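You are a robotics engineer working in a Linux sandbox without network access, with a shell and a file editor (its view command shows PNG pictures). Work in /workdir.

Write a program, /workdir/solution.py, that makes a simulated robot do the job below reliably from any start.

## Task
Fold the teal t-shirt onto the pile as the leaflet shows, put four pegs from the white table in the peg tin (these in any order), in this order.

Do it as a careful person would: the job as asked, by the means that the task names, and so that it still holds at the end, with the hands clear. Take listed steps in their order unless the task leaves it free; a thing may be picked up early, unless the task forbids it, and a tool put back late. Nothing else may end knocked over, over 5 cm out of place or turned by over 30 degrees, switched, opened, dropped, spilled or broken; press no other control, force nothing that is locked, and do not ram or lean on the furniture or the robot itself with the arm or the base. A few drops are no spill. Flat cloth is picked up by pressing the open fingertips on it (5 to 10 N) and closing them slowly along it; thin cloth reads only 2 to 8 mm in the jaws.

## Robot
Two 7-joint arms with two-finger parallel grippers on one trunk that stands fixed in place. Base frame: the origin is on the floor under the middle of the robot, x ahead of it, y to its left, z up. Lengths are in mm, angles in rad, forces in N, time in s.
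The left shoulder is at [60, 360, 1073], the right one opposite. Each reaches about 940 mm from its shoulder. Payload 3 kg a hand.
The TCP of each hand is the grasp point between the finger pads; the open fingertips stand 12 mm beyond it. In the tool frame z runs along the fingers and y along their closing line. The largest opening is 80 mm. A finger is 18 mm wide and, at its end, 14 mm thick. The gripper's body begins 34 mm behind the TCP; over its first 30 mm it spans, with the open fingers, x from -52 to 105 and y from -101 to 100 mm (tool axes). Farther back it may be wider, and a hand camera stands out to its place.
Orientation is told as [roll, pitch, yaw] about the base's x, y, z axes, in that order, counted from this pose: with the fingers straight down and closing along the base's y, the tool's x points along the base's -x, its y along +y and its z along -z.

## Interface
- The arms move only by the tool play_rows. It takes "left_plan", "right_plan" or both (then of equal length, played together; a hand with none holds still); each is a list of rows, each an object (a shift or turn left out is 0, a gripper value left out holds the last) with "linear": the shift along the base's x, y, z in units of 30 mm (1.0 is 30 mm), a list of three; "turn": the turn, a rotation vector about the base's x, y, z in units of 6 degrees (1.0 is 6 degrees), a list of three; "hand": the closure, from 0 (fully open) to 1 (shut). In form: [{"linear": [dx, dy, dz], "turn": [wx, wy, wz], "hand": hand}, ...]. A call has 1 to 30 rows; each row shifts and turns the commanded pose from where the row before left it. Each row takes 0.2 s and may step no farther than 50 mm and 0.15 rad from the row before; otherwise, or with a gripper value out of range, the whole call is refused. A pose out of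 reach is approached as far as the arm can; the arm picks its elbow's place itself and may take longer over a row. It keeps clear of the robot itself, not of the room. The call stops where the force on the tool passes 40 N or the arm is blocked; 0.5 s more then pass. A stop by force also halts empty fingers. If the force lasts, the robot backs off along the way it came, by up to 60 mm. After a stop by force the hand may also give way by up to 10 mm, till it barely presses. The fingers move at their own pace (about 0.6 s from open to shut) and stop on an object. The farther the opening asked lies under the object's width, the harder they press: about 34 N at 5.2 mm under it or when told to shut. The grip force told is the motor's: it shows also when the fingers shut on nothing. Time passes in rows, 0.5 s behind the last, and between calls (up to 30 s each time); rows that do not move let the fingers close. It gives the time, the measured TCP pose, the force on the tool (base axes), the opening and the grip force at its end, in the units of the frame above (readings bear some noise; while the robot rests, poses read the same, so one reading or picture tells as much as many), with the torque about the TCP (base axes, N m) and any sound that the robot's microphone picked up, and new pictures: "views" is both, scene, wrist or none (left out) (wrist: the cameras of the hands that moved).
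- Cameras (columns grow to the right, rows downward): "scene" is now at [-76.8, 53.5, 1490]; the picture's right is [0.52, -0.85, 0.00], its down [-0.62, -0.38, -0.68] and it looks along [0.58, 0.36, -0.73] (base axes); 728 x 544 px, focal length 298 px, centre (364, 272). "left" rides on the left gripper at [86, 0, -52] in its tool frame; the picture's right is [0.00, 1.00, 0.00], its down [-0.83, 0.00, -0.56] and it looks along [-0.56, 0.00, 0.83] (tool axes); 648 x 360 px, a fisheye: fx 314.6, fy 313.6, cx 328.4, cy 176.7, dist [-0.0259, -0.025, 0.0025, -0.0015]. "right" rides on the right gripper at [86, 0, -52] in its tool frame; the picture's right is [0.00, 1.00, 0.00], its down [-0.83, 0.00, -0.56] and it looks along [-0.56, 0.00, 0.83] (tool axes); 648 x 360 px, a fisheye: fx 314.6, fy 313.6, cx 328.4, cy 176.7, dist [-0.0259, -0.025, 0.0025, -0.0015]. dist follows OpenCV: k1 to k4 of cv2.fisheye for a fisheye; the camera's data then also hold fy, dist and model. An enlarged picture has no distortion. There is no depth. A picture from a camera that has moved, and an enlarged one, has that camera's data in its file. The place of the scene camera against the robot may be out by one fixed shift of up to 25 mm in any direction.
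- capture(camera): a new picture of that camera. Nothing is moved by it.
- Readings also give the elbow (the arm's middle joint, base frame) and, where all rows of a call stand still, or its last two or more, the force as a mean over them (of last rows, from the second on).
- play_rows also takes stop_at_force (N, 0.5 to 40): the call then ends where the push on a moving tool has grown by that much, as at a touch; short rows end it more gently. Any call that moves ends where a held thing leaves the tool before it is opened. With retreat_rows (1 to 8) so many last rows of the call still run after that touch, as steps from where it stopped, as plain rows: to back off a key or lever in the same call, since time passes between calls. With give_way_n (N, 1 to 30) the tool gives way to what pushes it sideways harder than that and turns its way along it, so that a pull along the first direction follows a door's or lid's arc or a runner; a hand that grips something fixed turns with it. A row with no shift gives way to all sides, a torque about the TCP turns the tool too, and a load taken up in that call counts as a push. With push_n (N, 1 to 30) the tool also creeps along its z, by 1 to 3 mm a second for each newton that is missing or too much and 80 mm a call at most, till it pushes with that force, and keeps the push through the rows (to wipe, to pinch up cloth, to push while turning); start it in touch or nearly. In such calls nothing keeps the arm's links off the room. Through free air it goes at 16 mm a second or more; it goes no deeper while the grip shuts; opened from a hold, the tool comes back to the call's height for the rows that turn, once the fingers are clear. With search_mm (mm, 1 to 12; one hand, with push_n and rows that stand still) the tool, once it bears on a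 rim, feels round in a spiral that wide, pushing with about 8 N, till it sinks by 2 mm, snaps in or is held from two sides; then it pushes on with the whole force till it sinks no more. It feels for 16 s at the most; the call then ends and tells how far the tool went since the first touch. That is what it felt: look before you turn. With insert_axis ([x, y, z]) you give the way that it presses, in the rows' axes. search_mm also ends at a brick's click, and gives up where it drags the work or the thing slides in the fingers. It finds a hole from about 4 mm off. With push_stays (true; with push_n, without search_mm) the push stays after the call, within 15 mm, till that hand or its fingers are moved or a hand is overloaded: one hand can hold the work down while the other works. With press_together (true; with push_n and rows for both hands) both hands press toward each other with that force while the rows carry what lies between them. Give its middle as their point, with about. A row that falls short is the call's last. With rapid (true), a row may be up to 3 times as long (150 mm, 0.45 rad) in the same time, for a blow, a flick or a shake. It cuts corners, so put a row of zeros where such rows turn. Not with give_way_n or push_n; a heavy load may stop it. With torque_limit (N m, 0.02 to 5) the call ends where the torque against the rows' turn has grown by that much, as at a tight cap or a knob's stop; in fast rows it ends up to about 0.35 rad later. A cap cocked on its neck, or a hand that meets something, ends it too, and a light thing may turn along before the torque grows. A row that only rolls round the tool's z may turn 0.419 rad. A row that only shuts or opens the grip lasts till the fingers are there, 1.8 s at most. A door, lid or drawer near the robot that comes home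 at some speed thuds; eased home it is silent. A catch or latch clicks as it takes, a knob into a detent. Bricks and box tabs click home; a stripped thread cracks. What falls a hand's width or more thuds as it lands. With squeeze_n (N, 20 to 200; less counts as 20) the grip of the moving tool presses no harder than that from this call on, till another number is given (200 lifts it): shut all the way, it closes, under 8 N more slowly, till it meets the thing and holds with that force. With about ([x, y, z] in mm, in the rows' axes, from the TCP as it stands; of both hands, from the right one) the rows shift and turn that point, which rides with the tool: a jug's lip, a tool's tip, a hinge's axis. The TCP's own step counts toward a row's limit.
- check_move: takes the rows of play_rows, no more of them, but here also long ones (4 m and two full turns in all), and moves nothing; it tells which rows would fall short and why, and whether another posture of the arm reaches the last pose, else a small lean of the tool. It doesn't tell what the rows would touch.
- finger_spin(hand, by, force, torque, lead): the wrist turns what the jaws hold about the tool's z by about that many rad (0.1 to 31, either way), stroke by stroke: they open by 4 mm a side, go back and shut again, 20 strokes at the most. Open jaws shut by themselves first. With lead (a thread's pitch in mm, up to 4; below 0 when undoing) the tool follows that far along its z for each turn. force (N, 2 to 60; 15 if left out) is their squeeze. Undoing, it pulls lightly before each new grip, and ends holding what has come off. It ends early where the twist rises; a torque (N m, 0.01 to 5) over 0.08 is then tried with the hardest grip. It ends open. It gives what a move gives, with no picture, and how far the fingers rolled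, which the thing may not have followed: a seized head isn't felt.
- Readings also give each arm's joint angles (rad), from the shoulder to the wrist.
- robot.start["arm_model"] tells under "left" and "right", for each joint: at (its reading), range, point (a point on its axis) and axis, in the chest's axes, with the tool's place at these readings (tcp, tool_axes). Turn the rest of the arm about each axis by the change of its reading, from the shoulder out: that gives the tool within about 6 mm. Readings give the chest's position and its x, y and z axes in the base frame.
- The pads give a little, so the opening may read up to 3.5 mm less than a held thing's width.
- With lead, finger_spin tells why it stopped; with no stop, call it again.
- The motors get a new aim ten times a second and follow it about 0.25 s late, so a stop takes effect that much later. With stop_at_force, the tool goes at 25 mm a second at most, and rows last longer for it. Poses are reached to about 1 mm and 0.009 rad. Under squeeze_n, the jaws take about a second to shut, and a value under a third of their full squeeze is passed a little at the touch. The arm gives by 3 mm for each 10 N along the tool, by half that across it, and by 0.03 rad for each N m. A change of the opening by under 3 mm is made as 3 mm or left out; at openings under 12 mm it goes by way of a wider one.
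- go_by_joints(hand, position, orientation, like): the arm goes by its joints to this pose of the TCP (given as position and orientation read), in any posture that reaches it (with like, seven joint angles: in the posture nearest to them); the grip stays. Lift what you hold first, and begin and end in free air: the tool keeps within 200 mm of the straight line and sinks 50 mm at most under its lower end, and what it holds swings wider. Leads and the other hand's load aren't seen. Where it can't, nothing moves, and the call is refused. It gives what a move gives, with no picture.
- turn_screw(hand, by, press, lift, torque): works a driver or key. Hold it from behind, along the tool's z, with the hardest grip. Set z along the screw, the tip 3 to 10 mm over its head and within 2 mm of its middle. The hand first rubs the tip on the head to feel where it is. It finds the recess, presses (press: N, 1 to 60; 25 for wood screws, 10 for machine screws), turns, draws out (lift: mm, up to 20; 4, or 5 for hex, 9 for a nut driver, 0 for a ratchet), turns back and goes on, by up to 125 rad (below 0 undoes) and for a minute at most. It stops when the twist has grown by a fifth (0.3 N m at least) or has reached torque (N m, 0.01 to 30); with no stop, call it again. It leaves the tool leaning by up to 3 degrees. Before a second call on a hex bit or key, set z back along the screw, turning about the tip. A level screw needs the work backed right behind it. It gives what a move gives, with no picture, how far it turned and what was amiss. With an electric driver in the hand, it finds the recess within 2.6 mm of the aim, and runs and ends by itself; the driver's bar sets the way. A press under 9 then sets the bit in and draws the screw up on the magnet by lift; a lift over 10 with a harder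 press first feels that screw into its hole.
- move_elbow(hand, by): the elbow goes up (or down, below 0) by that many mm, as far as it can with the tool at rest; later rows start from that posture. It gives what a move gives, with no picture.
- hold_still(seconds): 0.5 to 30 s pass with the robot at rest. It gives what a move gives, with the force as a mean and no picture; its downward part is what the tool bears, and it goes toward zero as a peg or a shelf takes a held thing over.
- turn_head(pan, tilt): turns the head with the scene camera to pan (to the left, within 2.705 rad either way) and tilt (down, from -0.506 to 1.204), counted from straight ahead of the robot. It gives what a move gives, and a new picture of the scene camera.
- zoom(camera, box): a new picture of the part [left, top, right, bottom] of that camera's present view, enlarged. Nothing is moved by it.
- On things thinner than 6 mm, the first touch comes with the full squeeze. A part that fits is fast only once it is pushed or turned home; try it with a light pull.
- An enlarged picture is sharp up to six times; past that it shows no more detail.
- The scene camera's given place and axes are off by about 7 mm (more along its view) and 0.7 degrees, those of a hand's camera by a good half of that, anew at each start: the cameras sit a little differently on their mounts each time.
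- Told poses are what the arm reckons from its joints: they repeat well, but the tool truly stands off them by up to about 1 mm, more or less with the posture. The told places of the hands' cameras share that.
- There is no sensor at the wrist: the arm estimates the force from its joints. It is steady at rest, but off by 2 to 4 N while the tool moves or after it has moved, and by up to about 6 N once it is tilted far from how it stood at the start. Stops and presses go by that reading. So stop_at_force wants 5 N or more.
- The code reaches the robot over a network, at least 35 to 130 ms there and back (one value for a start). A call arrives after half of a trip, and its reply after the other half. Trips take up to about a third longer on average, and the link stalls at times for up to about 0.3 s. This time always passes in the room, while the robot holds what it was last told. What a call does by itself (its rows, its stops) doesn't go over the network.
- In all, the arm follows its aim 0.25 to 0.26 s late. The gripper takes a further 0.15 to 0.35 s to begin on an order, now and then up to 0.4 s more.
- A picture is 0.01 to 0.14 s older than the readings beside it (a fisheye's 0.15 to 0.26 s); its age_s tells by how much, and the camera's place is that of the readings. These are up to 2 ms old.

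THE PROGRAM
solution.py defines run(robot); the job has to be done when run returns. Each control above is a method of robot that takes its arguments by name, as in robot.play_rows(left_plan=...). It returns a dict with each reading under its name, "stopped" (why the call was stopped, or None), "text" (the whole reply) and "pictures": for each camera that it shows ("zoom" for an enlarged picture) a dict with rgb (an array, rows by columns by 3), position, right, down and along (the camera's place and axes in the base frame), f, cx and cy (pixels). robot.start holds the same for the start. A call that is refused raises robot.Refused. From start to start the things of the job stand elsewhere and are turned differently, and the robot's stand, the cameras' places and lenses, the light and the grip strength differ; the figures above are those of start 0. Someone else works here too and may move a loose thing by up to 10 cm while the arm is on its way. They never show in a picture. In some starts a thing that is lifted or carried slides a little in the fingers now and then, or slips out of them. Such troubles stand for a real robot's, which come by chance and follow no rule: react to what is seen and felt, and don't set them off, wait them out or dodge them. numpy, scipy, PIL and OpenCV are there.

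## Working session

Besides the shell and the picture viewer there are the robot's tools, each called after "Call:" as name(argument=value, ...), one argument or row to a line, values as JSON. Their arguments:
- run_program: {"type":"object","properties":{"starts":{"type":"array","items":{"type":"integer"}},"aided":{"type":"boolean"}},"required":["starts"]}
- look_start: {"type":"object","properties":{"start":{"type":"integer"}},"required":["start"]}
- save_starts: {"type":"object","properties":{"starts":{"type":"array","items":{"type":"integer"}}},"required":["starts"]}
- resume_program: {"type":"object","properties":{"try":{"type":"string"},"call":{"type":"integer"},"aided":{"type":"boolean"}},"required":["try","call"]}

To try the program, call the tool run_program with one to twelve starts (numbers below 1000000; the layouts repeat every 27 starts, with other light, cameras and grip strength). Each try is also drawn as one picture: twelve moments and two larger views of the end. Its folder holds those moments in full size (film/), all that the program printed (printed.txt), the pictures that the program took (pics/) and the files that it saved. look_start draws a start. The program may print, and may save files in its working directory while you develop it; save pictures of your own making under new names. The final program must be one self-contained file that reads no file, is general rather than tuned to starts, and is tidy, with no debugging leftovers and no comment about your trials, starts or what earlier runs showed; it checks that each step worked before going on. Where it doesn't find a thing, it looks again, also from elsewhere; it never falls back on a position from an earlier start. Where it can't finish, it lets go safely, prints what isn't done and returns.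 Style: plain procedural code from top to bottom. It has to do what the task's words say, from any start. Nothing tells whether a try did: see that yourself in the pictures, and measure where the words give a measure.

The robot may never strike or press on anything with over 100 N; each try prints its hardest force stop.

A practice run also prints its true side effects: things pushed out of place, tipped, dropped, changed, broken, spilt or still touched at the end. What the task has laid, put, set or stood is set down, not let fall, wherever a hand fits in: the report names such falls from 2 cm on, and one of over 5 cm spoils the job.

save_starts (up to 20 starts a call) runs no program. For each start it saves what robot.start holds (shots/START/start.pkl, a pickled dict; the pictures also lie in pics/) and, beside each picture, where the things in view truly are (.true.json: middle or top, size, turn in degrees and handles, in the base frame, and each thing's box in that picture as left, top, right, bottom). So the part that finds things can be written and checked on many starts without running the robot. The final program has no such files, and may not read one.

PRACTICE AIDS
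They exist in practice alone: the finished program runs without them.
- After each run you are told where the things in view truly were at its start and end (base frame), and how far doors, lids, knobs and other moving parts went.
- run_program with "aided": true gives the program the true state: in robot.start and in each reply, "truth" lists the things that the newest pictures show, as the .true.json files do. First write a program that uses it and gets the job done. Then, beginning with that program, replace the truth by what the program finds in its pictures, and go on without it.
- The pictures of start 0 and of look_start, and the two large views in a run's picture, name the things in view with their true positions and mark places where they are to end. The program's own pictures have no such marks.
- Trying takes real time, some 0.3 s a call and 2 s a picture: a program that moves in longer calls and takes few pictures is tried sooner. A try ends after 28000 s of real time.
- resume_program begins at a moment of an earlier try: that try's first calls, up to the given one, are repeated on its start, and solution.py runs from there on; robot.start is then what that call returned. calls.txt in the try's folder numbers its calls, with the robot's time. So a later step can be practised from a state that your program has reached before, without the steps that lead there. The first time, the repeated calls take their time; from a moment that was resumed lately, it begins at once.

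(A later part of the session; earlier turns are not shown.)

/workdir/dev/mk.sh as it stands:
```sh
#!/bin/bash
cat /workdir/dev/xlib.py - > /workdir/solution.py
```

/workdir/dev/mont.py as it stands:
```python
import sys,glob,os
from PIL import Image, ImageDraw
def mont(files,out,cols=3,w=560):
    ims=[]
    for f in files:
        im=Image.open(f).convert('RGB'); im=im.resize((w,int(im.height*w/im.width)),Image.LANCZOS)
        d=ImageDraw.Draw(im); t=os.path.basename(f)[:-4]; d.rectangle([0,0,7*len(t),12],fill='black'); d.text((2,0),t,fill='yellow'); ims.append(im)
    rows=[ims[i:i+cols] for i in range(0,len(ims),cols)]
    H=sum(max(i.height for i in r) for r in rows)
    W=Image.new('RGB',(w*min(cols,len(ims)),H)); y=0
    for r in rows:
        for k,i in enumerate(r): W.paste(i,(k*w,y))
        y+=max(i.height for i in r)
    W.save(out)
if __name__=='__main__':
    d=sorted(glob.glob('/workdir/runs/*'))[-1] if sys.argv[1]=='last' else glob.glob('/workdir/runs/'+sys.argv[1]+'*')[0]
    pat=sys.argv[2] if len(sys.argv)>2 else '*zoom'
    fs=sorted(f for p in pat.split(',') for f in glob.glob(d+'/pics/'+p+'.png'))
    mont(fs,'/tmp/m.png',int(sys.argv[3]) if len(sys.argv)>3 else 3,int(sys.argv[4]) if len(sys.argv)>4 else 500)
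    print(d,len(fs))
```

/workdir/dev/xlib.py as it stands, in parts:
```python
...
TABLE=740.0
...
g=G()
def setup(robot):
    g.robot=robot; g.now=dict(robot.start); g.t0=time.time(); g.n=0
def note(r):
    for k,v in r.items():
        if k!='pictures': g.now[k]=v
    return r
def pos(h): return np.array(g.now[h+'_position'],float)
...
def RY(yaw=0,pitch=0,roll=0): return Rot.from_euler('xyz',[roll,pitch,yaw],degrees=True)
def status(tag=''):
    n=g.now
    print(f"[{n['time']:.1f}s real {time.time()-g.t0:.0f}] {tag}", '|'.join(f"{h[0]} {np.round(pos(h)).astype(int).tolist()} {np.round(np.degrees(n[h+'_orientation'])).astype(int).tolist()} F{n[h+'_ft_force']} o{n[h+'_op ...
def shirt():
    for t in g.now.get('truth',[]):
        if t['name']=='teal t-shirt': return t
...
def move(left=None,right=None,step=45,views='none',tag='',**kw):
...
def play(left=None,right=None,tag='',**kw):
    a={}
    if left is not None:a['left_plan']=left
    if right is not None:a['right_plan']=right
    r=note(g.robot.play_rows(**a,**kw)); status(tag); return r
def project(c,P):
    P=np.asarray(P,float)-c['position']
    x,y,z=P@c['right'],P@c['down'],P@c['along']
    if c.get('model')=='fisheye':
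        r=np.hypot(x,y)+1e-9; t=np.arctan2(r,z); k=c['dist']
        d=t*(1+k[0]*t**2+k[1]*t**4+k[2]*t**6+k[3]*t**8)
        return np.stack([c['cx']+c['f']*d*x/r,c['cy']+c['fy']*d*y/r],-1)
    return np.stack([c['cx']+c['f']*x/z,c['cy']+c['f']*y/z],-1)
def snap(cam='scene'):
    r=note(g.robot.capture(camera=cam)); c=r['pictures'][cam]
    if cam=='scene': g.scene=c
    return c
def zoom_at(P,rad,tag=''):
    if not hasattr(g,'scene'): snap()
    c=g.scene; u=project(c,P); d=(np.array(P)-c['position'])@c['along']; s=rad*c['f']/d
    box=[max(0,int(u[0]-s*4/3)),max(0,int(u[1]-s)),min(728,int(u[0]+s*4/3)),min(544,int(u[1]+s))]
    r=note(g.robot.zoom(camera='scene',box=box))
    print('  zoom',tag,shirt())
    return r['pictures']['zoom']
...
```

Call:
run_program(
  starts=[14,16,13,7,1,4],
  aided=true,
)

```text
start 14: the program ran to its end; ended at 18 s after 8 calls; force stops 0; side effects: child tee is still touched; picture: runs/005_start14/film.png
truly, at the start (base frame, mm): teal t-shirt middle [686.0, 42.0, 763.0], its own corners (two of the hem, then the upper outer ends) [[656.0, 38.0, 751.0], [647.0, 19.0, 741.0], [730.0, -12.0, 741.0], [598.0, 98.0, 741.0]], the middle of its top edge [736.0, 80.0, 742.0], 23% lying open; peg middle [483.0, -610.0, 748.0], turned -93.0 degrees; peg tin inside top [880.0, 602.0, 744.0], turned -88.0 degrees; peg middle [561.0, 358.0, 748.0], turned 149.0 degrees; peg middle [585.0, -426.0, 748.0], turned -21.0 degrees; peg middle [634.0, 528.0, 748.0], turned -64.0 degrees; folded yellow t-shirt middle [776.0, -316.0, 771.0], turned -89.0 degrees; folded red t-shirt middle [775.0, -324.0, 750.0], turned -91.0 degrees; leaflet middle [932.0, 94.0, 873.0], turned -92.0 degrees
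truly, at the end (base frame, mm): teal t-shirt middle [570.0, 51.0, 1080.0], its own corners (two of the hem, then the upper outer ends) [[495.0, 116.0, 1027.0], [519.0, -51.0, 879.0], [581.0, 124.0, 882.0], [546.0, 49.0, 1280.0]], the middle of its top edge [646.0, 36.0, 1083.0], 18% lying open; peg middle [483.0, -610.0, 748.0], turned -93.0 degrees; peg tin inside top [880.0, 602.0, 744.0], turned -88.0 degrees; peg middle [561.0, 358.0, 748.0], turned 149.0 degrees; peg middle [585.0, -426.0, 748.0], turned -21.0 degrees; peg middle [634.0, 528.0, 748.0], turned -64.0 degrees
wall 6975.759994506836
[2.8s real 2]  l [598, 98, 950] [0, 0, -15] F[-1.0, -1.2, 0.1] o80.0 g0.1|r [449, -520, 1100] [0, 0, 0] F[-0.1, 0.2, 0.0] o80.0 g0.0 
[4.3s real 4] above l [605, 72, 812] [0, 0, -15] F[-1.0, -0.5, 0.4] o50.0 g0.1|r [450, -520, 1099] [0, 0, 0] F[-0.3, 1.1, 3.1] o80.0 g0.1 
[5.4s real 9] near l [605, 72, 760] [0, 0, -15] F[1.4, 0.3, 0.8] o50.0 g0.0|r [450, -520, 1099] [0, 0, 0] F[0.8, 1.2, 2.3] o80.0 g0.1 
[14.2s real 77] pinch l [606, 73, 757] [0, 0, -15] F[-0.6, -0.1, 7.2] o8.2 g3.7|r [450, -520, 1100] [0, 0, 0] F[1.2, 0.8, 1.3] o80.0 g0.1 
[17.5s real 103]  l [559, 50, 1297] [0, 0, 0] F[-1.0, 0.6, -0.8] o8.0 g4.3|r [450, -520, 1100] [0, 0, 0] F[-0.2, 2.8, 2.8] o80.0 g0.0 
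  zoom  {'name': 'teal t-shirt', 'centre': [570.0, 51.0, 1079.0], 'corners': [[653.0, 41.0, 968.0], [601.0, 148.0, 930.0], [447.0, 78.0, 1018.0], [507.0, -58.0, 896.0]], 'top_z': 1309.0, 'own_corners': [[496.0, 121.0, 1028.0], [515.0, -50.0, 879.0], [585.0, 125.0, 882.0], [546.0, 49.0, 1280.0]], 'lies_open': 0.18, 'neck': [645.0, 34.0, 1083.0]}
wall 7081.4123566150665

start 16: the program ran to its end; ended at 20 s after 8 calls; force stops 0; side effects: child tee is still touched; picture: runs/005_start16/film.png
truly, at the start (base frame, mm): teal t-shirt middle [570.0, -31.0, 763.0], its own corners (two of the hem, then the upper outer ends) [[540.0, -27.0, 751.0], [526.0, -42.0, 741.0], [598.0, -94.0, 741.0], [500.0, 47.0, 741.0]], the middle of its top edge [628.0, -7.0, 742.0], 22% lying open; peg middle [638.0, -215.0, 748.0], turned 179.0 degrees; peg middle [536.0, -655.0, 748.0], turned 88.0 degrees; peg middle [592.0, 190.0, 748.0], turned -26.0 degrees; peg middle [583.0, 337.0, 748.0], turned -89.0 degrees; folded yellow t-shirt middle [667.0, -464.0, 771.0], turned -63.0 degrees; folded red t-shirt middle [669.0, -475.0, 750.0], turned -66.0 degrees; leaflet middle [915.0, -17.0, 873.0], turned -89.0 degrees
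truly, at the end (base frame, mm): teal t-shirt middle [572.0, 59.0, 1079.0], its own corners (two of the hem, then the upper outer ends) [[543.0, 82.0, 1017.0], [551.0, -27.0, 872.0], [540.0, 122.0, 885.0], [544.0, 52.0, 1281.0]], the middle of its top edge [648.0, 55.0, 1084.0], 13% lying open; peg middle [638.0, -215.0, 748.0], turned 179.0 degrees; peg tin inside top [910.0, 453.0, 744.0], turned 18.0 degrees; peg middle [536.0, -655.0, 748.0], turned 88.0 degrees; peg middle [592.0, 190.0, 748.0], turned -26.0 degrees; peg middle [583.0, 337.0, 748.0], turned -89.0 degrees; folded yellow t-shirt middle [667.0, -464.0, 771.0], turned -63.0 degrees; folded red t-shirt middle [669.0, -475.0, 750.0], turned -66.0 degrees
wall 6974.283392190933
[3.0s real 2]  l [500, 49, 950] [0, 0, -30] F[-0.7, 0.9, -1.2] o80.2 g0.1|r [449, -520, 1100] [0, 0, 0] F[0.9, -0.9, 0.5] o80.2 g0.1 
[5.2s real 3] above l [500, 20, 813] [0, 0, -30] F[0.7, 0.0, -0.2] o50.2 g0.1|r [450, -520, 1100] [0, 0, 0] F[0.5, -1.3, 1.0] o80.2 g0.0 
[6.2s real 8] near l [501, 20, 759] [0, 0, -30] F[0.6, -0.2, 0.4] o50.2 g0.1|r [450, -520, 1100] [0, 0, 0] F[-0.7, -1.7, 1.8] o80.2 g0.0 
[15.8s real 82] pinch l [502, 19, 756] [0, 0, -30] F[0.8, 1.7, 7.9] o7.2 g7.5|r [450, -520, 1100] [0, 0, 0] F[-0.4, -0.9, 1.4] o80.2 g0.0 
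[19.4s real 120]  l [558, 51, 1296] [0, 0, 0] F[0.2, 0.6, -0.3] o6.8 g6.6|r [450, -520, 1100] [0, 0, 0] F[0.7, -0.5, 0.6] o80.2 g0.0 
  zoom  {'name': 'teal t-shirt', 'centre': [572.0, 58.0, 1079.0], 'corners': [[649.0, 78.0, 958.0], [557.0, 153.0, 926.0], [482.0, 33.0, 979.0], [555.0, -41.0, 889.0]], 'top_z': 1309.0, 'own_corners': [[545.0, 91.0, 1017.0], [561.0, -27.0, 872.0], [545.0, 131.0, 885.0], [544.0, 52.0, 1281.0]], 'lies_open': 0.14, 'neck': [647.0, 55.0, 1084.0]}
wall 7098.786705255508

start 13: the program ran to its end; ended at 17 s after 8 calls; force stops 0; side effects: child tee is still touched; picture: runs/005_start13/film.png
truly, at the start (base frame, mm): teal t-shirt middle [646.0, -5.0, 763.0], its own corners (two of the hem, then the upper outer ends) [[617.0, -12.0, 751.0], [610.0, -33.0, 741.0], [696.0, -52.0, 741.0], [551.0, 39.0, 741.0]], the middle of its top edge [690.0, 40.0, 742.0], 22% lying open; peg middle [473.0, 431.0, 748.0], turned 121.0 degrees; peg middle [568.0, -638.0, 748.0], turned 177.0 degrees; peg middle [515.0, -191.0, 748.0], turned -159.0 degrees; peg middle [685.0, 508.0, 748.0], turned -30.0 degrees; leaflet middle [903.0, -48.0, 873.0], turned -87.0 degrees; folded yellow t-shirt middle [619.0, -372.0, 771.0], turned -82.0 degrees; folded red t-shirt middle [621.0, -375.0, 750.0], turned -85.0 degrees
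truly, at the end (base frame, mm): teal t-shirt middle [573.0, 53.0, 1083.0], its own corners (two of the hem, then the upper outer ends) [[475.0, 98.0, 1031.0], [542.0, -49.0, 879.0], [582.0, 136.0, 889.0], [543.0, 42.0, 1272.0]], the middle of its top edge [647.0, 38.0, 1087.0], 18% lying open; peg middle [473.0, 431.0, 748.0], turned 121.0 degrees; peg tin inside top [922.0, 506.0, 744.0], turned -97.0 degrees; peg middle [568.0, -638.0, 748.0], turned 177.0 degrees; peg middle [515.0, -191.0, 748.0], turned -159.0 degrees; peg middle [685.0, 508.0, 748.0], turned -30.0 degrees; folded yellow t-shirt middle [619.0, -372.0, 771.0], turned -82.0 degrees; folded red t-shirt middle [621.0, -375.0, 750.0], turned -85.0 degrees
wall 6972.144451618195
[2.7s real 2]  l [551, 39, 950] [0, 0, -7] F[0.7, 1.5, 2.1] o80.0 g0.1|r [450, -520, 1100] [0, 0, 0] F[1.9, 0.6, -1.6] o80.0 g0.0 
[4.1s real 3] above l [562, 15, 812] [0, 0, -7] F[-1.2, 0.4, 1.3] o50.0 g0.0|r [450, -520, 1100] [0, 0, 0] F[2.9, 0.2, -0.2] o80.0 g0.1 
[5.0s real 7] near l [562, 14, 760] [0, 0, -7] F[2.3, 0.4, 3.8] o50.0 g0.0|r [450, -520, 1100] [0, 0, 0] F[2.2, -0.7, 1.0] o80.0 g0.1 
[13.6s real 66] pinch l [562, 15, 757] [0, 0, -7] F[1.2, 1.4, 7.5] o8.4 g2.9|r [450, -520, 1100] [0, 0, 0] F[2.3, -0.6, 1.0] o80.0 g0.0 
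[16.8s real 94]  l [558, 50, 1299] [0, 0, 0] F[1.3, -0.3, -0.2] o5.5 g27.7|r [450, -520, 1100] [0, 0, 0] F[1.5, -1.9, 1.0] o80.0 g0.0 
  zoom  {'name': 'teal t-shirt', 'centre': [573.0, 53.0, 1083.0], 'corners': [[655.0, 46.0, 1041.0], [603.0, 158.0, 940.0], [433.0, 56.0, 1029.0], [533.0, -63.0, 897.0]], 'top_z': 1311.0, 'own_corners': [[470.0, 104.0, 1034.0], [538.0, -48.0, 879.0], [586.0, 139.0, 889.0], [543.0, 42.0, 1272.0]], 'lies_open': 0.19, 'neck': [646.0, 36.0, 1086.0]}
wall 7069.5118844509125

start 7: the program ran to its end; ended at 19 s after 8 calls; force stops 0; side effects: child tee is still touched; picture: runs/005_start7/film.png
truly, at the start (base frame, mm): teal t-shirt middle [654.0, 48.0, 763.0], its own corners (two of the hem, then the upper outer ends) [[625.0, 46.0, 751.0], [614.0, 27.0, 741.0], [695.0, -8.0, 741.0], [570.0, 109.0, 741.0]], the middle of its top edge [706.0, 84.0, 742.0], 22% lying open; peg middle [539.0, 265.0, 748.0], turned 53.0 degrees; peg tin inside top [826.0, 376.0, 744.0], turned 29.0 degrees; peg middle [510.0, -486.0, 748.0], turned -9.0 degrees; peg middle [642.0, 470.0, 748.0], turned -162.0 degrees; peg middle [450.0, -228.0, 748.0], turned 154.0 degrees; folded yellow t-shirt middle [665.0, -319.0, 771.0], turned -76.0 degrees; folded red t-shirt middle [667.0, -321.0, 750.0], turned -78.0 degrees; leaflet middle [963.0, -13.0, 873.0], turned -82.0 degrees
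truly, at the end (base frame, mm): teal t-shirt middle [570.0, 49.0, 1082.0], its own corners (two of the hem, then the upper outer ends) [[446.0, 106.0, 1041.0], [531.0, -59.0, 880.0], [587.0, 135.0, 887.0], [542.0, 49.0, 1275.0]], the middle of its top edge [637.0, 26.0, 1083.0], 19% lying open; peg middle [539.0, 265.0, 748.0], turned 53.0 degrees; peg tin inside top [826.0, 376.0, 744.0], turned 29.0 degrees; peg middle [510.0, -486.0, 748.0], turned -9.0 degrees; peg middle [642.0, 470.0, 748.0], turned -162.0 degrees; peg middle [450.0, -228.0, 748.0], turned 154.0 degrees; folded yellow t-shirt middle [665.0, -319.0, 771.0], turned -76.0 degrees
wall 6973.146925449371
[3.3s real 2]  l [570, 109, 950] [0, 0, -18] F[1.6, -2.0, -1.1] o80.0 g0.0|r [450, -519, 1100] [0, 0, 0] F[-1.2, -0.1, -1.6] o80.0 g0.1 
[4.7s real 3] above l [576, 83, 813] [0, 0, -18] F[2.2, -0.6, -1.2] o49.9 g0.0|r [450, -519, 1100] [0, 0, 0] F[-2.3, -0.3, 0.0] o80.0 g0.0 
[6.4s real 12] near l [576, 82, 760] [0, 0, -18] F[2.3, 0.2, -0.9] o49.9 g0.3|r [450, -519, 1100] [0, 0, 0] F[-2.1, 0.1, 0.3] o80.0 g0.1 
[15.8s real 84] pinch l [577, 82, 756] [0, 0, -18] F[0.9, 0.5, 8.4] o8.3 g3.7|r [450, -519, 1100] [0, 0, 0] F[-2.2, 0.0, 0.2] o80.0 g0.0 
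[19.0s real 113]  l [558, 51, 1296] [0, 0, 0] F[1.7, -1.7, -1.1] o5.8 g28.6|r [451, -519, 1100] [0, 0, 0] F[-2.0, 0.0, -0.2] o80.0 g0.1 
  zoom  {'name': 'teal t-shirt', 'centre': [570.0, 49.0, 1082.0], 'corners': [[648.0, 35.0, 1039.0], [610.0, 152.0, 938.0], [447.0, 113.0, 1042.0], [507.0, -65.0, 918.0]], 'top_z': 1309.0, 'own_corners': [[447.0, 113.0, 1042.0], [527.0, -58.0, 880.0], [590.0, 136.0, 887.0], [542.0, 49.0, 1275.0]], 'lies_open': 0.19, 'neck': [637.0, 26.0, 1083.0]}
wall 7088.74139881134

start 1: the program ran to its end; ended at 18 s after 8 calls; force stops 0; side effects: child tee is still touched; picture: runs/005_start1/film.png
truly, at the start (base frame, mm): teal t-shirt middle [620.0, 13.0, 763.0], its own corners (two of the hem, then the upper outer ends) [[590.0, 12.0, 750.0], [579.0, -6.0, 741.0], [659.0, -44.0, 741.0], [537.0, 77.0, 741.0]], the middle of its top edge [673.0, 47.0, 742.0], 22% lying open; peg middle [526.0, 206.0, 748.0], turned -7.0 degrees; peg tin inside top [945.0, 468.0, 744.0], turned -127.0 degrees; peg middle [642.0, 486.0, 748.0], turned 3.0 degrees; peg middle [484.0, -655.0, 748.0], turned 176.0 degrees; peg middle [587.0, -147.0, 748.0], turned -152.0 degrees; folded yellow t-shirt middle [645.0, -339.0, 771.0], turned -101.0 degrees; folded red t-shirt middle [641.0, -351.0, 750.0], turned -103.0 degrees
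truly, at the end (base frame, mm): teal t-shirt middle [573.0, 56.0, 1079.0], its own corners (two of the hem, then the upper outer ends) [[507.0, 86.0, 1020.0], [552.0, -46.0, 877.0], [558.0, 122.0, 882.0], [544.0, 51.0, 1279.0]], the middle of its top edge [653.0, 49.0, 1084.0], 14% lying open; peg middle [526.0, 206.0, 748.0], turned -7.0 degrees; peg tin inside top [945.0, 468.0, 744.0], turned -127.0 degrees; peg middle [642.0, 486.0, 748.0], turned 3.0 degrees; peg middle [484.0, -655.0, 748.0], turned 176.0 degrees; peg middle [587.0, -147.0, 748.0], turned -152.0 degrees; folded yellow t-shirt middle [645.0, -339.0, 771.0], turned -101.0 degrees; folded red t-shirt middle [641.0, -351.0, 750.0], turned -103.0 degrees
wall 6972.551326751709
[2.9s real 2]  l [537, 77, 950] [0, 0, -20] F[-0.4, -1.5, 0.3] o80.1 g0.1|r [450, -520, 1100] [0, 0, 0] F[-0.6, 0.5, -1.3] o80.1 g0.0 
[5.0s real 3] above l [543, 51, 813] [0, 0, -20] F[-2.1, -1.0, 0.1] o50.0 g0.0|r [450, -520, 1100] [0, 0, 0] F[-1.0, 1.2, -0.9] o80.1 g0.1 
[6.0s real 7] near l [542, 50, 759] [0, 0, -20] F[0.2, -0.7, 0.6] o50.0 g0.0|r [450, -520, 1100] [0, 0, 0] F[-1.4, 0.7, -0.7] o80.1 g0.1 
[14.8s real 69] pinch l [543, 50, 757] [0, 0, -20] F[-0.7, 1.0, 7.2] o7.3 g7.2|r [450, -520, 1100] [0, 0, 0] F[-0.2, 1.0, -1.2] o80.1 g0.1 
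[18.1s real 95]  l [558, 51, 1296] [0, 0, 0] F[-0.2, 0.0, 0.1] o7.3 g6.5|r [450, -520, 1100] [0, 0, 0] F[-1.1, 0.0, -0.7] o80.1 g0.0 
  zoom  {'name': 'teal t-shirt', 'centre': [573.0, 56.0, 1079.0], 'corners': [[661.0, 55.0, 1030.0], [568.0, 145.0, 924.0], [474.0, 28.0, 989.0], [546.0, -62.0, 896.0]], 'top_z': 1309.0, 'own_corners': [[500.0, 92.0, 1022.0], [548.0, -50.0, 878.0], [561.0, 125.0, 882.0], [544.0, 51.0, 1279.0]], 'lies_open': 0.15, 'neck': [655.0, 49.0, 1085.0]}
wall 7070.1568031311035

start 4: the program ran to its end; ended at 18 s after 8 calls; force stops 0; side effects: child tee is still touched; picture: runs/005_start4/film.png
truly, at the start (base frame, mm): teal t-shirt middle [570.0, -30.0, 763.0], its own corners (two of the hem, then the upper outer ends) [[540.0, -24.0, 751.0], [525.0, -39.0, 741.0], [594.0, -95.0, 741.0], [504.0, 52.0, 741.0]], the middle of its top edge [629.0, -10.0, 742.0], 22% lying open; peg middle [548.0, 400.0, 748.0], turned -118.0 degrees; peg tin inside top [717.0, 497.0, 744.0], turned 167.0 degrees; peg middle [441.0, -687.0, 748.0], turned -12.0 degrees; peg middle [453.0, -266.0, 748.0], turned -146.0 degrees; peg middle [504.0, 290.0, 748.0], turned 93.0 degrees; folded yellow t-shirt middle [620.0, -441.0, 771.0], turned -90.0 degrees; folded red t-shirt middle [619.0, -451.0, 750.0], turned -93.0 degrees; peg tin middle [717.0, 497.0, 762.0], turned 167.0 degrees
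truly, at the end (base frame, mm): teal t-shirt middle [574.0, 58.0, 1078.0], its own corners (two of the hem, then the upper outer ends) [[505.0, 83.0, 1017.0], [582.0, -39.0, 873.0], [543.0, 132.0, 884.0], [545.0, 51.0, 1279.0]], the middle of its top edge [645.0, 72.0, 1083.0], 17% lying open; peg middle [548.0, 400.0, 748.0], turned -118.0 degrees; peg tin inside top [717.0, 497.0, 744.0], turned 167.0 degrees; peg middle [441.0, -687.0, 748.0], turned -12.0 degrees; peg middle [453.0, -266.0, 748.0], turned -146.0 degrees; peg middle [504.0, 290.0, 748.0], turned 93.0 degrees; folded yellow t-shirt middle [620.0, -441.0, 771.0], turned -90.0 degrees; folded red t-shirt middle [619.0, -451.0, 750.0], turned -93.0 degrees
wall 6975.620222568512
[2.2s real 2]  l [505, 53, 950] [0, 0, -33] F[1.6, -0.2, -2.1] o80.0 g0.1|r [449, -520, 1100] [0, 0, 0] F[0.4, -0.1, -0.1] o80.0 g0.1 
[3.5s real 3] above l [502, 25, 813] [0, 0, -34] F[-1.1, 2.2, -1.3] o50.0 g0.0|r [450, -520, 1100] [0, 0, 0] F[0.6, -1.4, -1.0] o80.0 g0.1 
[4.5s real 7] near l [503, 25, 760] [0, 0, -34] F[0.1, 0.7, -0.9] o50.0 g0.1|r [450, -520, 1100] [0, 0, 0] F[0.4, -1.6, -0.8] o80.0 g0.0 
[14.3s real 74] pinch l [504, 25, 756] [0, 0, -33] F[3.8, 2.7, 7.4] o7.8 g5.0|r [450, -520, 1100] [0, 0, 0] F[0.4, -1.5, -1.2] o80.0 g0.0 
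[17.7s real 100]  l [559, 50, 1296] [-1, 1, 0] F[1.5, 1.3, -1.1] o7.2 g3.8|r [450, -520, 1100] [0, 0, 0] F[0.6, -1.6, -1.3] o80.0 g0.0 
  zoom  {'name': 'teal t-shirt', 'centre': [574.0, 57.0, 1078.0], 'corners': [[660.0, 73.0, 954.0], [555.0, 160.0, 935.0], [474.0, 16.0, 998.0], [572.0, -63.0, 901.0]], 'top_z': 1308.0, 'own_corners': [[496.0, 89.0, 1020.0], [578.0, -43.0, 873.0], [548.0, 135.0, 884.0], [545.0, 51.0, 1279.0]], 'lies_open': 0.18, 'neck': [645.0, 68.0, 1083.0]}
wall 7078.727019786835
```

```bash
cd /workdir; grep wall runs/0*/printed.txt; ls runs
```

```text
runs/005_start1/printed.txt:wall 6972.551326751709
runs/005_start1/printed.txt:wall 7070.1568031311035
runs/005_start13/printed.txt:wall 6972.144451618195
runs/005_start13/printed.txt:wall 7069.5118844509125
runs/005_start14/printed.txt:wall 6975.759994506836
runs/005_start14/printed.txt:wall 7081.4123566150665
runs/005_start16/printed.txt:wall 6974.283392190933
runs/005_start16/printed.txt:wall 7098.786705255508
runs/005_start4/printed.txt:wall 6975.620222568512
runs/005_start4/printed.txt:wall 7078.727019786835
runs/005_start7/printed.txt:wall 6973.146925449371
runs/005_start7/printed.txt:wall 7088.74139881134
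003_start1
004_start19
005_start1
005_start13
005_start14
005_start16
005_start4
005_start7
```

```bash
cd /workdir/dev; python3 - <<'EOF'
s=open('xlib.py').read()
s=s.replace("def setup(robot):\n","def log(*a):\n    with open('log.txt','a') as f: print(*a,file=f)\ndef setup(robot):\n")
s=s.replace("    print(f\"[{n","    log(f\"[{n").replace(",flush=True)",")")
s=s.replace("    print('  zoom',tag,shirt())","    t=shirt(); log('  zoom',tag,t and (t['own_corners'],t['neck'],t['top_z'],t['lies_open'],t.get('face','')))")
s+='''
def grab(left=None,right=None,opening=40,above=50,press=751.0,n=5,z=TABLE):
    hs={h:v for h,v in(('left',left),('right',right)) if v is not None}
    c=1-opening/80
    move(**{h:[([p[0],p[1],z+12+above],R,c)] for h,(p,R) in hs.items()},tag='above')
    move(**{h:[([p[0],p[1],z+12+10],R,c),([p[0],p[1],z+12+3],R,c),([p[0],p[1],press],R,c),(None,None,c)]+[(None,None,c+(1-c)*(i+1)/n) for i in range(n)]+[(None,None,1)] for h,(p,R) in hs.items()},tag='grab')
def top(c,x0=330,x1=930,y0=-400,y1=400,z=TABLE+3,s=1.0):
    X,Y=np.meshgrid(np.arange(x1,x0,-s),np.arange(y1,y0,-s),indexing='ij')
    u=project(c,np.stack([X,Y,np.full_like(X,z)],-1)).astype(np.float32)
    return cv2.remap(c['rgb'],u[...,0],u[...,1],cv2.INTER_LINEAR)
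def own(i): return np.array(shirt()['own_corners'][i])
'''
open('xlib.py','w').write(s)
EOF
./mk.sh <<'EOF'
def run(robot):
    setup(robot)
    move(left=[([560,-80,1170],None),([560,60,950],None),([560,300,790],None)],step=35)
    zoom_at([560,50,760],260)
    p=own(2); d=pos('left')-p; d[2]=0; d/=np.linalg.norm(d)
    grab(right=(p+d*12,RY(0)))
    snap('right')
    zoom_at([560,50,760],260)
    move(left=[([520,240,1150],RY(0))],right=[([520,-140,1150],RY(0))],step=40)
    zoom_at([520,50,1000],300)
    move(left=[([520,255,1150],RY(0))],right=[([520,-155,1150],RY(0))],step=10)
    zoom_at([520,50,1000],300)
    move(left=[([300,255,1150],None),([300,255,900],None),([450,255,800],None),([720,255,775],None)],right=[([300,-155,1150],None),([300,-155,900],None),([450,-155,800],None),([720,-155,775],None)],step=40)
    zoom_at([600,50,760],300)
    move(left=[(None,None,0.5)]*3+[([720,255,900],None),([450,520,1100],None)],right=[(None,None,0.5)]*3+[([720,-155,900],None),([450,-520,1100],None)])
    zoom_at([600,50,760],260)
EOF
```

```text
(no output)
```

Call:
resume_program(
  try="005_start14",
  call=8,
  aided=true,
)

```text
start 14: the program ran to its end; ended at 47 s after 15 calls; force stops 0; side effects: none; picture: runs/006_start14/film.png
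truly, at the start (base frame, mm): teal t-shirt middle [686.0, 42.0, 763.0], its own corners (two of the hem, then the upper outer ends) [[656.0, 38.0, 751.0], [647.0, 19.0, 741.0], [730.0, -12.0, 741.0], [598.0, 98.0, 741.0]], the middle of its top edge [736.0, 80.0, 742.0], 23% lying open; peg middle [483.0, -610.0, 748.0], turned -93.0 degrees; peg tin inside top [880.0, 602.0, 744.0], turned -88.0 degrees; peg middle [561.0, 358.0, 748.0], turned 149.0 degrees; peg middle [585.0, -426.0, 748.0], turned -21.0 degrees; peg middle [634.0, 528.0, 748.0], turned -64.0 degrees; folded yellow t-shirt middle [776.0, -316.0, 771.0], turned -89.0 degrees; folded red t-shirt middle [775.0, -324.0, 750.0], turned -91.0 degrees; leaflet middle [932.0, 94.0, 873.0], turned -92.0 degrees
truly, at the end (base frame, mm): teal t-shirt middle [564.0, -148.0, 752.0], its own corners (two of the hem, then the upper outer ends) [[381.0, -206.0, 761.0], [548.0, -209.0, 741.0], [722.0, -172.0, 748.0], [363.0, -141.0, 711.0]], the middle of its top edge [550.0, -92.0, 742.0], 35% lying open; peg middle [483.0, -610.0, 748.0], turned -93.0 degrees; peg tin inside top [880.0, 602.0, 744.0], turned -88.0 degrees; peg middle [561.0, 358.0, 748.0], turned 149.0 degrees; peg middle [585.0, -426.0, 748.0], turned -21.0 degrees; peg middle [634.0, 528.0, 748.0], turned -64.0 degrees
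```

```bash
cd /workdir; python3 dev/mont.py last '*zoom,0[0-9][1-9]_right'; cat $(ls -d runs/* | tail -1)/log.txt
```

```text
/workdir/runs/006_start14 8
[22.8s real 20]  l [561, 300, 790] [0, 0, 0] F[-1.8, -1.3, -0.4] o8.0 g4.1|r [450, -520, 1100] [0, 0, 0] F[-0.5, -0.9, 2.2] o80.0 g0.1 
  zoom  ([[593.0, 119.0, 741.0], [495.0, 20.0, 742.0], [602.0, -22.0, 741.0], [547.0, 298.0, 772.0]], [691.0, 125.0, 744.0], 801.0, 0.43, '')
[27.0s real 44] above l [560, 300, 790] [0, 0, 0] F[-0.7, -0.3, 0.1] o8.0 g3.7|r [601, -10, 804] [0, 0, 0] F[-1.6, 0.8, 2.1] o40.1 g0.1 
[29.9s real 64] grab l [560, 300, 790] [0, 0, 0] F[-0.6, 0.1, 0.2] o8.0 g3.2|r [603, -7, 758] [0, 0, 0] F[-1.1, 3.4, 16.7] o8.7 g21.3 
  zoom  ([[594.0, 114.0, 741.0], [495.0, 20.0, 742.0], [608.0, -12.0, 741.0], [546.0, 298.0, 772.0]], [693.0, 124.0, 745.0], 802.0, 0.43, '')
[33.0s real 86]  l [521, 240, 1150] [0, 0, 0] F[-0.4, -1.0, 0.6] o0.0 g0.1|r [517, -144, 1142] [0, 0, 0] F[-1.3, 1.1, 1.9] o8.4 g20.2 stopped in row 11 (left hand): the held thing left the tool; the commanded pose is now the measured one
  zoom  ([[493.0, -322.0, 846.0], [521.0, -241.0, 998.0], [518.0, -150.0, 1117.0], [545.0, -272.0, 753.0]], [573.0, -220.0, 949.0], 1153.0, 0.13, '')
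[34.9s real 95]  l [520, 255, 1151] [0, 0, 0] F[1.3, -1.8, 1.3] o0.0 g17.1|r [520, -154, 1149] [0, 0, 0] F[-0.1, 1.7, 2.9] o8.4 g20.2 
  zoom  ([[496.0, -207.0, 797.0], [527.0, -205.0, 981.0], [522.0, -160.0, 1124.0], [531.0, -124.0, 741.0]], [576.0, -149.0, 939.0], 1160.0, 0.11, '')
[41.5s real 129]  l [721, 255, 775] [0, 0, 0] F[-1.2, 0.3, -0.6] o0.0 g16.6|r [719, -156, 775] [0, 0, 0] F[-1.5, 0.2, 0.9] o8.4 g20.9 
  zoom  ([[381.0, -206.0, 761.0], [548.0, -209.0, 741.0], [721.0, -162.0, 751.0], [363.0, -141.0, 711.0]], [550.0, -92.0, 742.0], 786.0, 0.34, '')
[46.9s real 143]  l [450, 521, 1100] [0, 0, 0] F[0.2, -0.9, 0.2] o40.1 g0.0|r [451, -519, 1100] [0, 0, 0] F[0.1, 1.1, 1.3] o40.5 g0.0 
  zoom  ([[381.0, -206.0, 761.0], [548.0, -209.0, 741.0], [722.0, -172.0, 748.0], [363.0, -141.0, 711.0]], [550.0, -92.0, 742.0], 791.0, 0.35, '')
```

View /tmp/m.png

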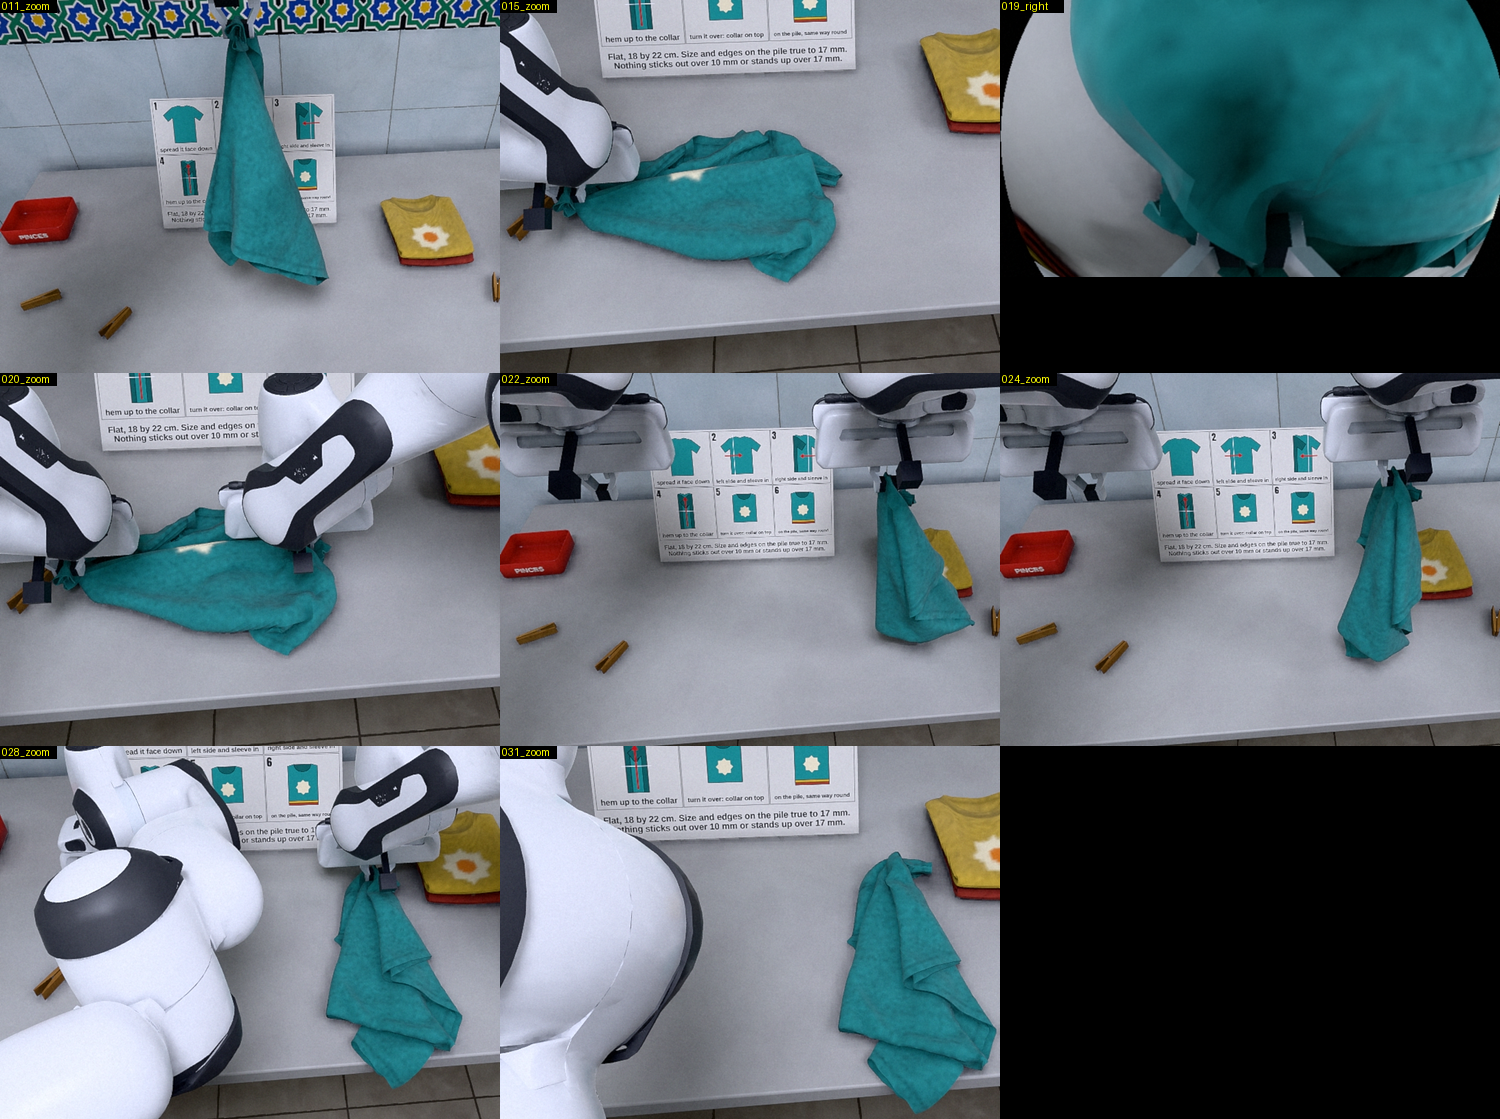

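```bash
cd /workdir/dev; cat >> xlib.py <<'EOF'
HOME={'left':([430,520,1100],[-0.3,-0.42,-0.1,2.42,-0.05,1.13,-0.4]),'right':([430,-520,1100],[-0.3,-0.42,-0.1,2.42,-0.05,1.13,-0.4])}
def park(h):
    r=note(g.robot.go_by_joints(hand=h,position=HOME[h][0],orientation=[0,0,0],like=HOME[h][1])); status('park '+str(g.now[h+'_joint angles']))
def both(f): return {'left':f(1),'right':f(-1)}
EOF
./mk.sh <<'EOF'
def run(robot):
    setup(robot)
    t=shirt(); s=own(3); s2=own(2)
    d=(s2-s); a=np.degrees(np.arctan2(d[1],d[0])); R=RY(a)
    p=s+R.apply([15,-8,0]); q=s2+R.apply([0,-8,0])
    move(left=[([p[0],p[1],900],RY(a+25))],right=[([q[0],q[1]-200,1000],RY(0))])
    grab(left=(p,RY(a+25)),opening=40)
    move(left=[(pos('left')+[0,0,15],None,1)]+[(None,None,1)]*2,tag='firm')
    move(left=[(pos('left')+[0,90,30],RY(0),1)],tag='aside')
    zoom_at(t['centre'],200)
    q=own(2)
    move(right=[([q[0],q[1],900],RY(a+90))])
    snap('right')
    grab(right=(q,RY(a+90)),opening=40)
    move(right=[(pos('right')+[0,0,15],None,1)]+[(None,None,1)]*2,tag='firm')
    snap('right')
    move(**both(lambda s:[([540,50+s*150,1150],RY(0))]),step=35)
    zoom_at([540,50,1000],300)
    for i in range(6):
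        r=play(**both(lambda s:[{'linear':[0,s*5/30,0]}]*3+[{}]*2),tag='stretch')
        log(shirt()['own_corners'], g.now['left_joint angles'],g.now['right_joint angles'])
        if r['stopped'] or g.now['right_ft_force'][1]-g.now['left_ft_force'][1]>9: break
    zoom_at([540,50,1000],300)
    w=(pos('left')-pos('right'))[1]/2-5
    move(**both(lambda s:[([400,50+s*w,1100],None),([400,50+s*w,960],None),([500,50+s*w,830],None),([750,50+s*w,775],None)]),step=40)
    move(**both(lambda s:[(None,None,0.5)]*3+[([750,50+s*w,900],None)]))
    park('left'); park('right')
    zoom_at([600,50,760],260)
EOF
```

```text
(no output)
```

Call:
run_program(
  starts=[14,19,7],
  aided=true,
)

```text
start 14: the program ran to its end; ended at 47 s after 23 calls; force stops 0; side effects: none; picture: runs/007_start14/film.png
truly, at the start (base frame, mm): teal t-shirt middle [686.0, 42.0, 763.0], its own corners (two of the hem, then the upper outer ends) [[656.0, 38.0, 751.0], [647.0, 19.0, 741.0], [730.0, -12.0, 741.0], [598.0, 98.0, 741.0]], the middle of its top edge [736.0, 80.0, 742.0], 23% lying open; peg middle [483.0, -610.0, 748.0], turned -93.0 degrees; peg tin inside top [880.0, 602.0, 744.0], turned -88.0 degrees; peg middle [561.0, 358.0, 748.0], turned 149.0 degrees; peg middle [585.0, -426.0, 748.0], turned -21.0 degrees; peg middle [634.0, 528.0, 748.0], turned -64.0 degrees; folded yellow t-shirt middle [776.0, -316.0, 771.0], turned -89.0 degrees; folded red t-shirt middle [775.0, -324.0, 750.0], turned -91.0 degrees; leaflet middle [932.0, 94.0, 873.0], turned -92.0 degrees
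truly, at the end (base frame, mm): teal t-shirt middle [701.0, 50.0, 748.0], its own corners (two of the hem, then the upper outer ends) [[583.0, 259.0, 744.0], [490.0, -47.0, 743.0], [742.0, -160.0, 750.0], [780.0, 217.0, 744.0]], the middle of its top edge [652.0, 21.0, 742.0], 61% lying open; peg middle [483.0, -610.0, 748.0], turned -93.0 degrees; peg tin inside top [880.0, 602.0, 744.0], turned -88.0 degrees; peg middle [561.0, 358.0, 748.0], turned 149.0 degrees; peg middle [585.0, -426.0, 748.0], turned -21.0 degrees; peg middle [634.0, 528.0, 748.0], turned -64.0 degrees

start 19: the program ran to its end; ended at 50 s after 22 calls; force stops 0; side effects: none; picture: runs/007_start19/film.png
truly, at the start (base frame, mm): teal t-shirt middle [617.0, 45.0, 763.0], its own corners (two of the hem, then the upper outer ends) [[590.0, 32.0, 751.0], [588.0, 10.0, 741.0], [676.0, 9.0, 741.0], [515.0, 69.0, 741.0]], the middle of its top edge [652.0, 97.0, 742.0], 23% lying open; peg middle [507.0, -423.0, 748.0], turned -50.0 degrees; peg tin inside top [864.0, 603.0, 744.0], turned -126.0 degrees; peg middle [575.0, -510.0, 748.0], turned -128.0 degrees; peg middle [642.0, 319.0, 748.0], turned -103.0 degrees; peg middle [526.0, 577.0, 748.0], turned -66.0 degrees; folded yellow t-shirt middle [750.0, -284.0, 771.0], turned -120.0 degrees; folded red t-shirt middle [743.0, -286.0, 750.0], turned -123.0 degrees
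truly, at the end (base frame, mm): teal t-shirt middle [728.0, 25.0, 750.0], its own corners (two of the hem, then the upper outer ends) [[583.0, 174.0, 742.0], [620.0, -124.0, 742.0], [711.0, -133.0, 746.0], [781.0, 200.0, 744.0]], the middle of its top edge [662.0, 6.0, 742.0], 46% lying open; peg middle [507.0, -423.0, 748.0], turned -50.0 degrees; peg tin inside top [864.0, 603.0, 744.0], turned -126.0 degrees; peg middle [575.0, -510.0, 748.0], turned -128.0 degrees; peg middle [642.0, 319.0, 748.0], turned -103.0 degrees; peg middle [526.0, 577.0, 748.0], turned -66.0 degrees

start 7: the program ran to its end; ended at 45 s after 24 calls; force stops 0; side effects: none; picture: runs/007_start7/film.png
truly, at the start (base frame, mm): teal t-shirt middle [654.0, 48.0, 763.0], its own corners (two of the hem, then the upper outer ends) [[625.0, 46.0, 751.0], [614.0, 27.0, 741.0], [695.0, -8.0, 741.0], [570.0, 109.0, 741.0]], the middle of its top edge [706.0, 84.0, 742.0], 22% lying open; peg middle [539.0, 265.0, 748.0], turned 53.0 degrees; peg tin inside top [826.0, 376.0, 744.0], turned 29.0 degrees; peg middle [510.0, -486.0, 748.0], turned -9.0 degrees; peg middle [642.0, 470.0, 748.0], turned -162.0 degrees; peg middle [450.0, -228.0, 748.0], turned 154.0 degrees; folded yellow t-shirt middle [665.0, -319.0, 771.0], turned -76.0 degrees; folded red t-shirt middle [667.0, -321.0, 750.0], turned -78.0 degrees; leaflet middle [963.0, -13.0, 873.0], turned -82.0 degrees
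truly, at the end (base frame, mm): teal t-shirt middle [630.0, -129.0, 763.0], its own corners (two of the hem, then the upper outer ends) [[663.0, -136.0, 742.0], [506.0, -110.0, 749.0], [723.0, -153.0, 756.0], [721.0, -167.0, 741.0]], the middle of its top edge [592.0, -208.0, 745.0], 23% lying open; peg middle [539.0, 265.0, 748.0], turned 53.0 degrees; peg tin inside top [826.0, 376.0, 744.0], turned 29.0 degrees; peg middle [510.0, -486.0, 748.0], turned -9.0 degrees; peg middle [642.0, 470.0, 748.0], turned -162.0 degrees; peg middle [453.0, -230.0, 748.0], turned 151.0 degrees
```

```bash
cd /workdir; cat runs/007_start14/log.txt; python3 -c "
import sys,glob; sys.path.insert(0,'dev')
from mont import mont
fs=[]
for s in (14,19,7): fs+=sorted(glob.glob(f'runs/007_start{s}/pics/*zoom.png'))
mont(fs,'/tmp/m.png',4,450)"
```

```text
[2.3s real 2]  l [604, 82, 900] [0, 0, -15] F[-0.3, -0.6, 0.0] o80.0 g0.1|r [725, -219, 1000] [0, 0, 0] F[-0.5, 1.1, 1.6] o80.0 g0.0 
[3.5s real 3] above l [605, 83, 803] [0, 0, -15] F[-2.6, -1.0, -0.4] o40.1 g0.1|r [725, -219, 1000] [0, 0, 0] F[-1.4, 0.3, 0.4] o80.0 g0.1 
[12.2s real 44] grab l [607, 81, 757] [0, -1, -15] F[-1.6, 1.1, 12.0] o8.2 g5.9|r [725, -219, 1000] [0, 0, 0] F[-0.2, 1.5, 2.5] o80.0 g0.1 
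[13.4s real 53] firm l [605, 82, 765] [0, 0, -15] F[0.3, -1.4, 0.3] o7.2 g3.7|r [725, -219, 1000] [0, 0, 0] F[-0.1, 1.5, 1.2] o80.0 g0.0 
[14.5s real 59] aside l [605, 172, 795] [0, 0, 0] F[0.4, -0.5, 0.8] o7.2 g3.3|r [725, -219, 1000] [0, 0, 0] F[-0.4, 1.3, 2.1] o80.0 g0.1 
  zoom  ([[645.0, 49.0, 751.0], [637.0, 28.0, 742.0], [730.0, -11.0, 741.0], [594.0, 173.0, 779.0]], [718.0, 110.0, 741.0], 808.0, 0.26, '')
[16.6s real 72]  l [604, 172, 796] [0, 0, 0] F[0.1, -0.1, 1.0] o7.2 g3.4|r [730, -10, 900] [0, 0, 50] F[-0.8, 0.5, 2.0] o80.0 g0.0 
[17.9s real 80] above l [605, 172, 795] [0, 0, 0] F[0.6, 0.5, 0.9] o7.2 g3.8|r [730, -11, 801] [0, 0, 50] F[0.8, 0.2, 2.5] o40.1 g0.1 
[26.3s real 125] grab l [604, 172, 796] [0, 0, 0] F[0.9, -0.3, 0.1] o7.2 g3.8|r [731, -9, 757] [0, -1, 50] F[-1.9, 2.7, 9.7] o5.5 g3.3 
[27.9s real 134] firm l [604, 172, 795] [0, 0, 0] F[1.0, -0.3, 0.1] o7.2 g3.6|r [730, -11, 767] [0, 0, 50] F[1.0, 2.6, 1.8] o3.6 g23.9 
[31.1s real 153]  l [540, 201, 1150] [0, 0, 0] F[-2.1, 0.6, -0.6] o7.4 g4.1|r [540, -99, 1149] [0, 0, 0] F[-1.0, 1.8, 2.4] o3.6 g24.1 
  zoom  ([[559.0, 151.0, 946.0], [514.0, -5.0, 872.0], [531.0, -118.0, 1114.0], [530.0, 202.0, 1134.0]], [580.0, 42.0, 1003.0], 1157.0, 0.19, '')
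[32.8s real 163] stretch l [539, 215, 1150] [0, 0, 0] F[-1.0, -2.7, 2.1] o7.6 g4.5|r [540, -114, 1150] [0, 0, 0] F[-0.5, 3.7, 2.8] o3.6 g23.7 
[[565.0, 195.0, 946.0], [528.0, -18.0, 876.0], [533.0, -135.0, 1115.0], [530.0, 216.0, 1134.0]] [0.171, -0.188, 0.112, 2.077, 0.026, 1.253, 0.276] [0.328, -0.068, 0.141, 1.943, 0.009, 1.267, 0.461]
[34.3s real 173] stretch l [539, 229, 1151] [0, 0, 0] F[-1.5, -4.7, 1.5] o8.0 g5.5|r [540, -128, 1150] [0, 0, 1] F[0.1, 5.5, 1.7] o3.6 g24.1 
[[561.0, 207.0, 953.0], [524.0, -25.0, 886.0], [534.0, -149.0, 1114.0], [533.0, 230.0, 1133.0]] [0.161, -0.201, 0.096, 2.087, 0.026, 1.253, 0.246] [0.316, -0.087, 0.127, 1.967, 0.014, 1.264, 0.431]
  zoom  ([[561.0, 207.0, 953.0], [524.0, -24.0, 886.0], [534.0, -149.0, 1114.0], [533.0, 230.0, 1133.0]], [563.0, 41.0, 1024.0], 1154.0, 0.17, '')
[38.9s real 198]  l [750, 225, 775] [0, 0, 0] F[-0.7, -3.0, -1.3] o7.4 g4.4|r [750, -124, 775] [0, 0, 0] F[-0.8, 4.4, 1.9] o3.6 g24.4 
[41.1s real 208]  l [749, 225, 898] [0, 0, 0] F[-1.3, -0.1, -1.4] o39.5 g0.1|r [750, -125, 899] [0, 0, 0] F[-0.9, 1.5, 0.1] o39.5 g0.0 
[43.6s real 210] park [-0.3, -0.468, -0.096, 2.468, -0.049, 1.143, -0.368] l [429, 520, 1100] [0, 0, 0] F[-0.4, -0.7, -1.2] o39.5 g0.1|r [750, -125, 900] [0, 0, 0] F[-0.5, 0.9, 1.6] o39.5 g0.1 
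[46.5s real 212] park [-0.286, -0.468, -0.11, 2.466, -0.054, 1.143, -0.365] l [430, 520, 1100] [0, 0, 0] F[0.3, -0.4, -0.6] o39.5 g0.0|r [430, -520, 1100] [0, 0, 0] F[-0.2, 0.9, 2.3] o39.5 g0.1 
  zoom  ([[583.0, 259.0, 744.0], [490.0, -47.0, 743.0], [742.0, -160.0, 750.0], [780.0, 217.0, 744.0]], [652.0, 21.0, 742.0], 776.0, 0.61, '')
```

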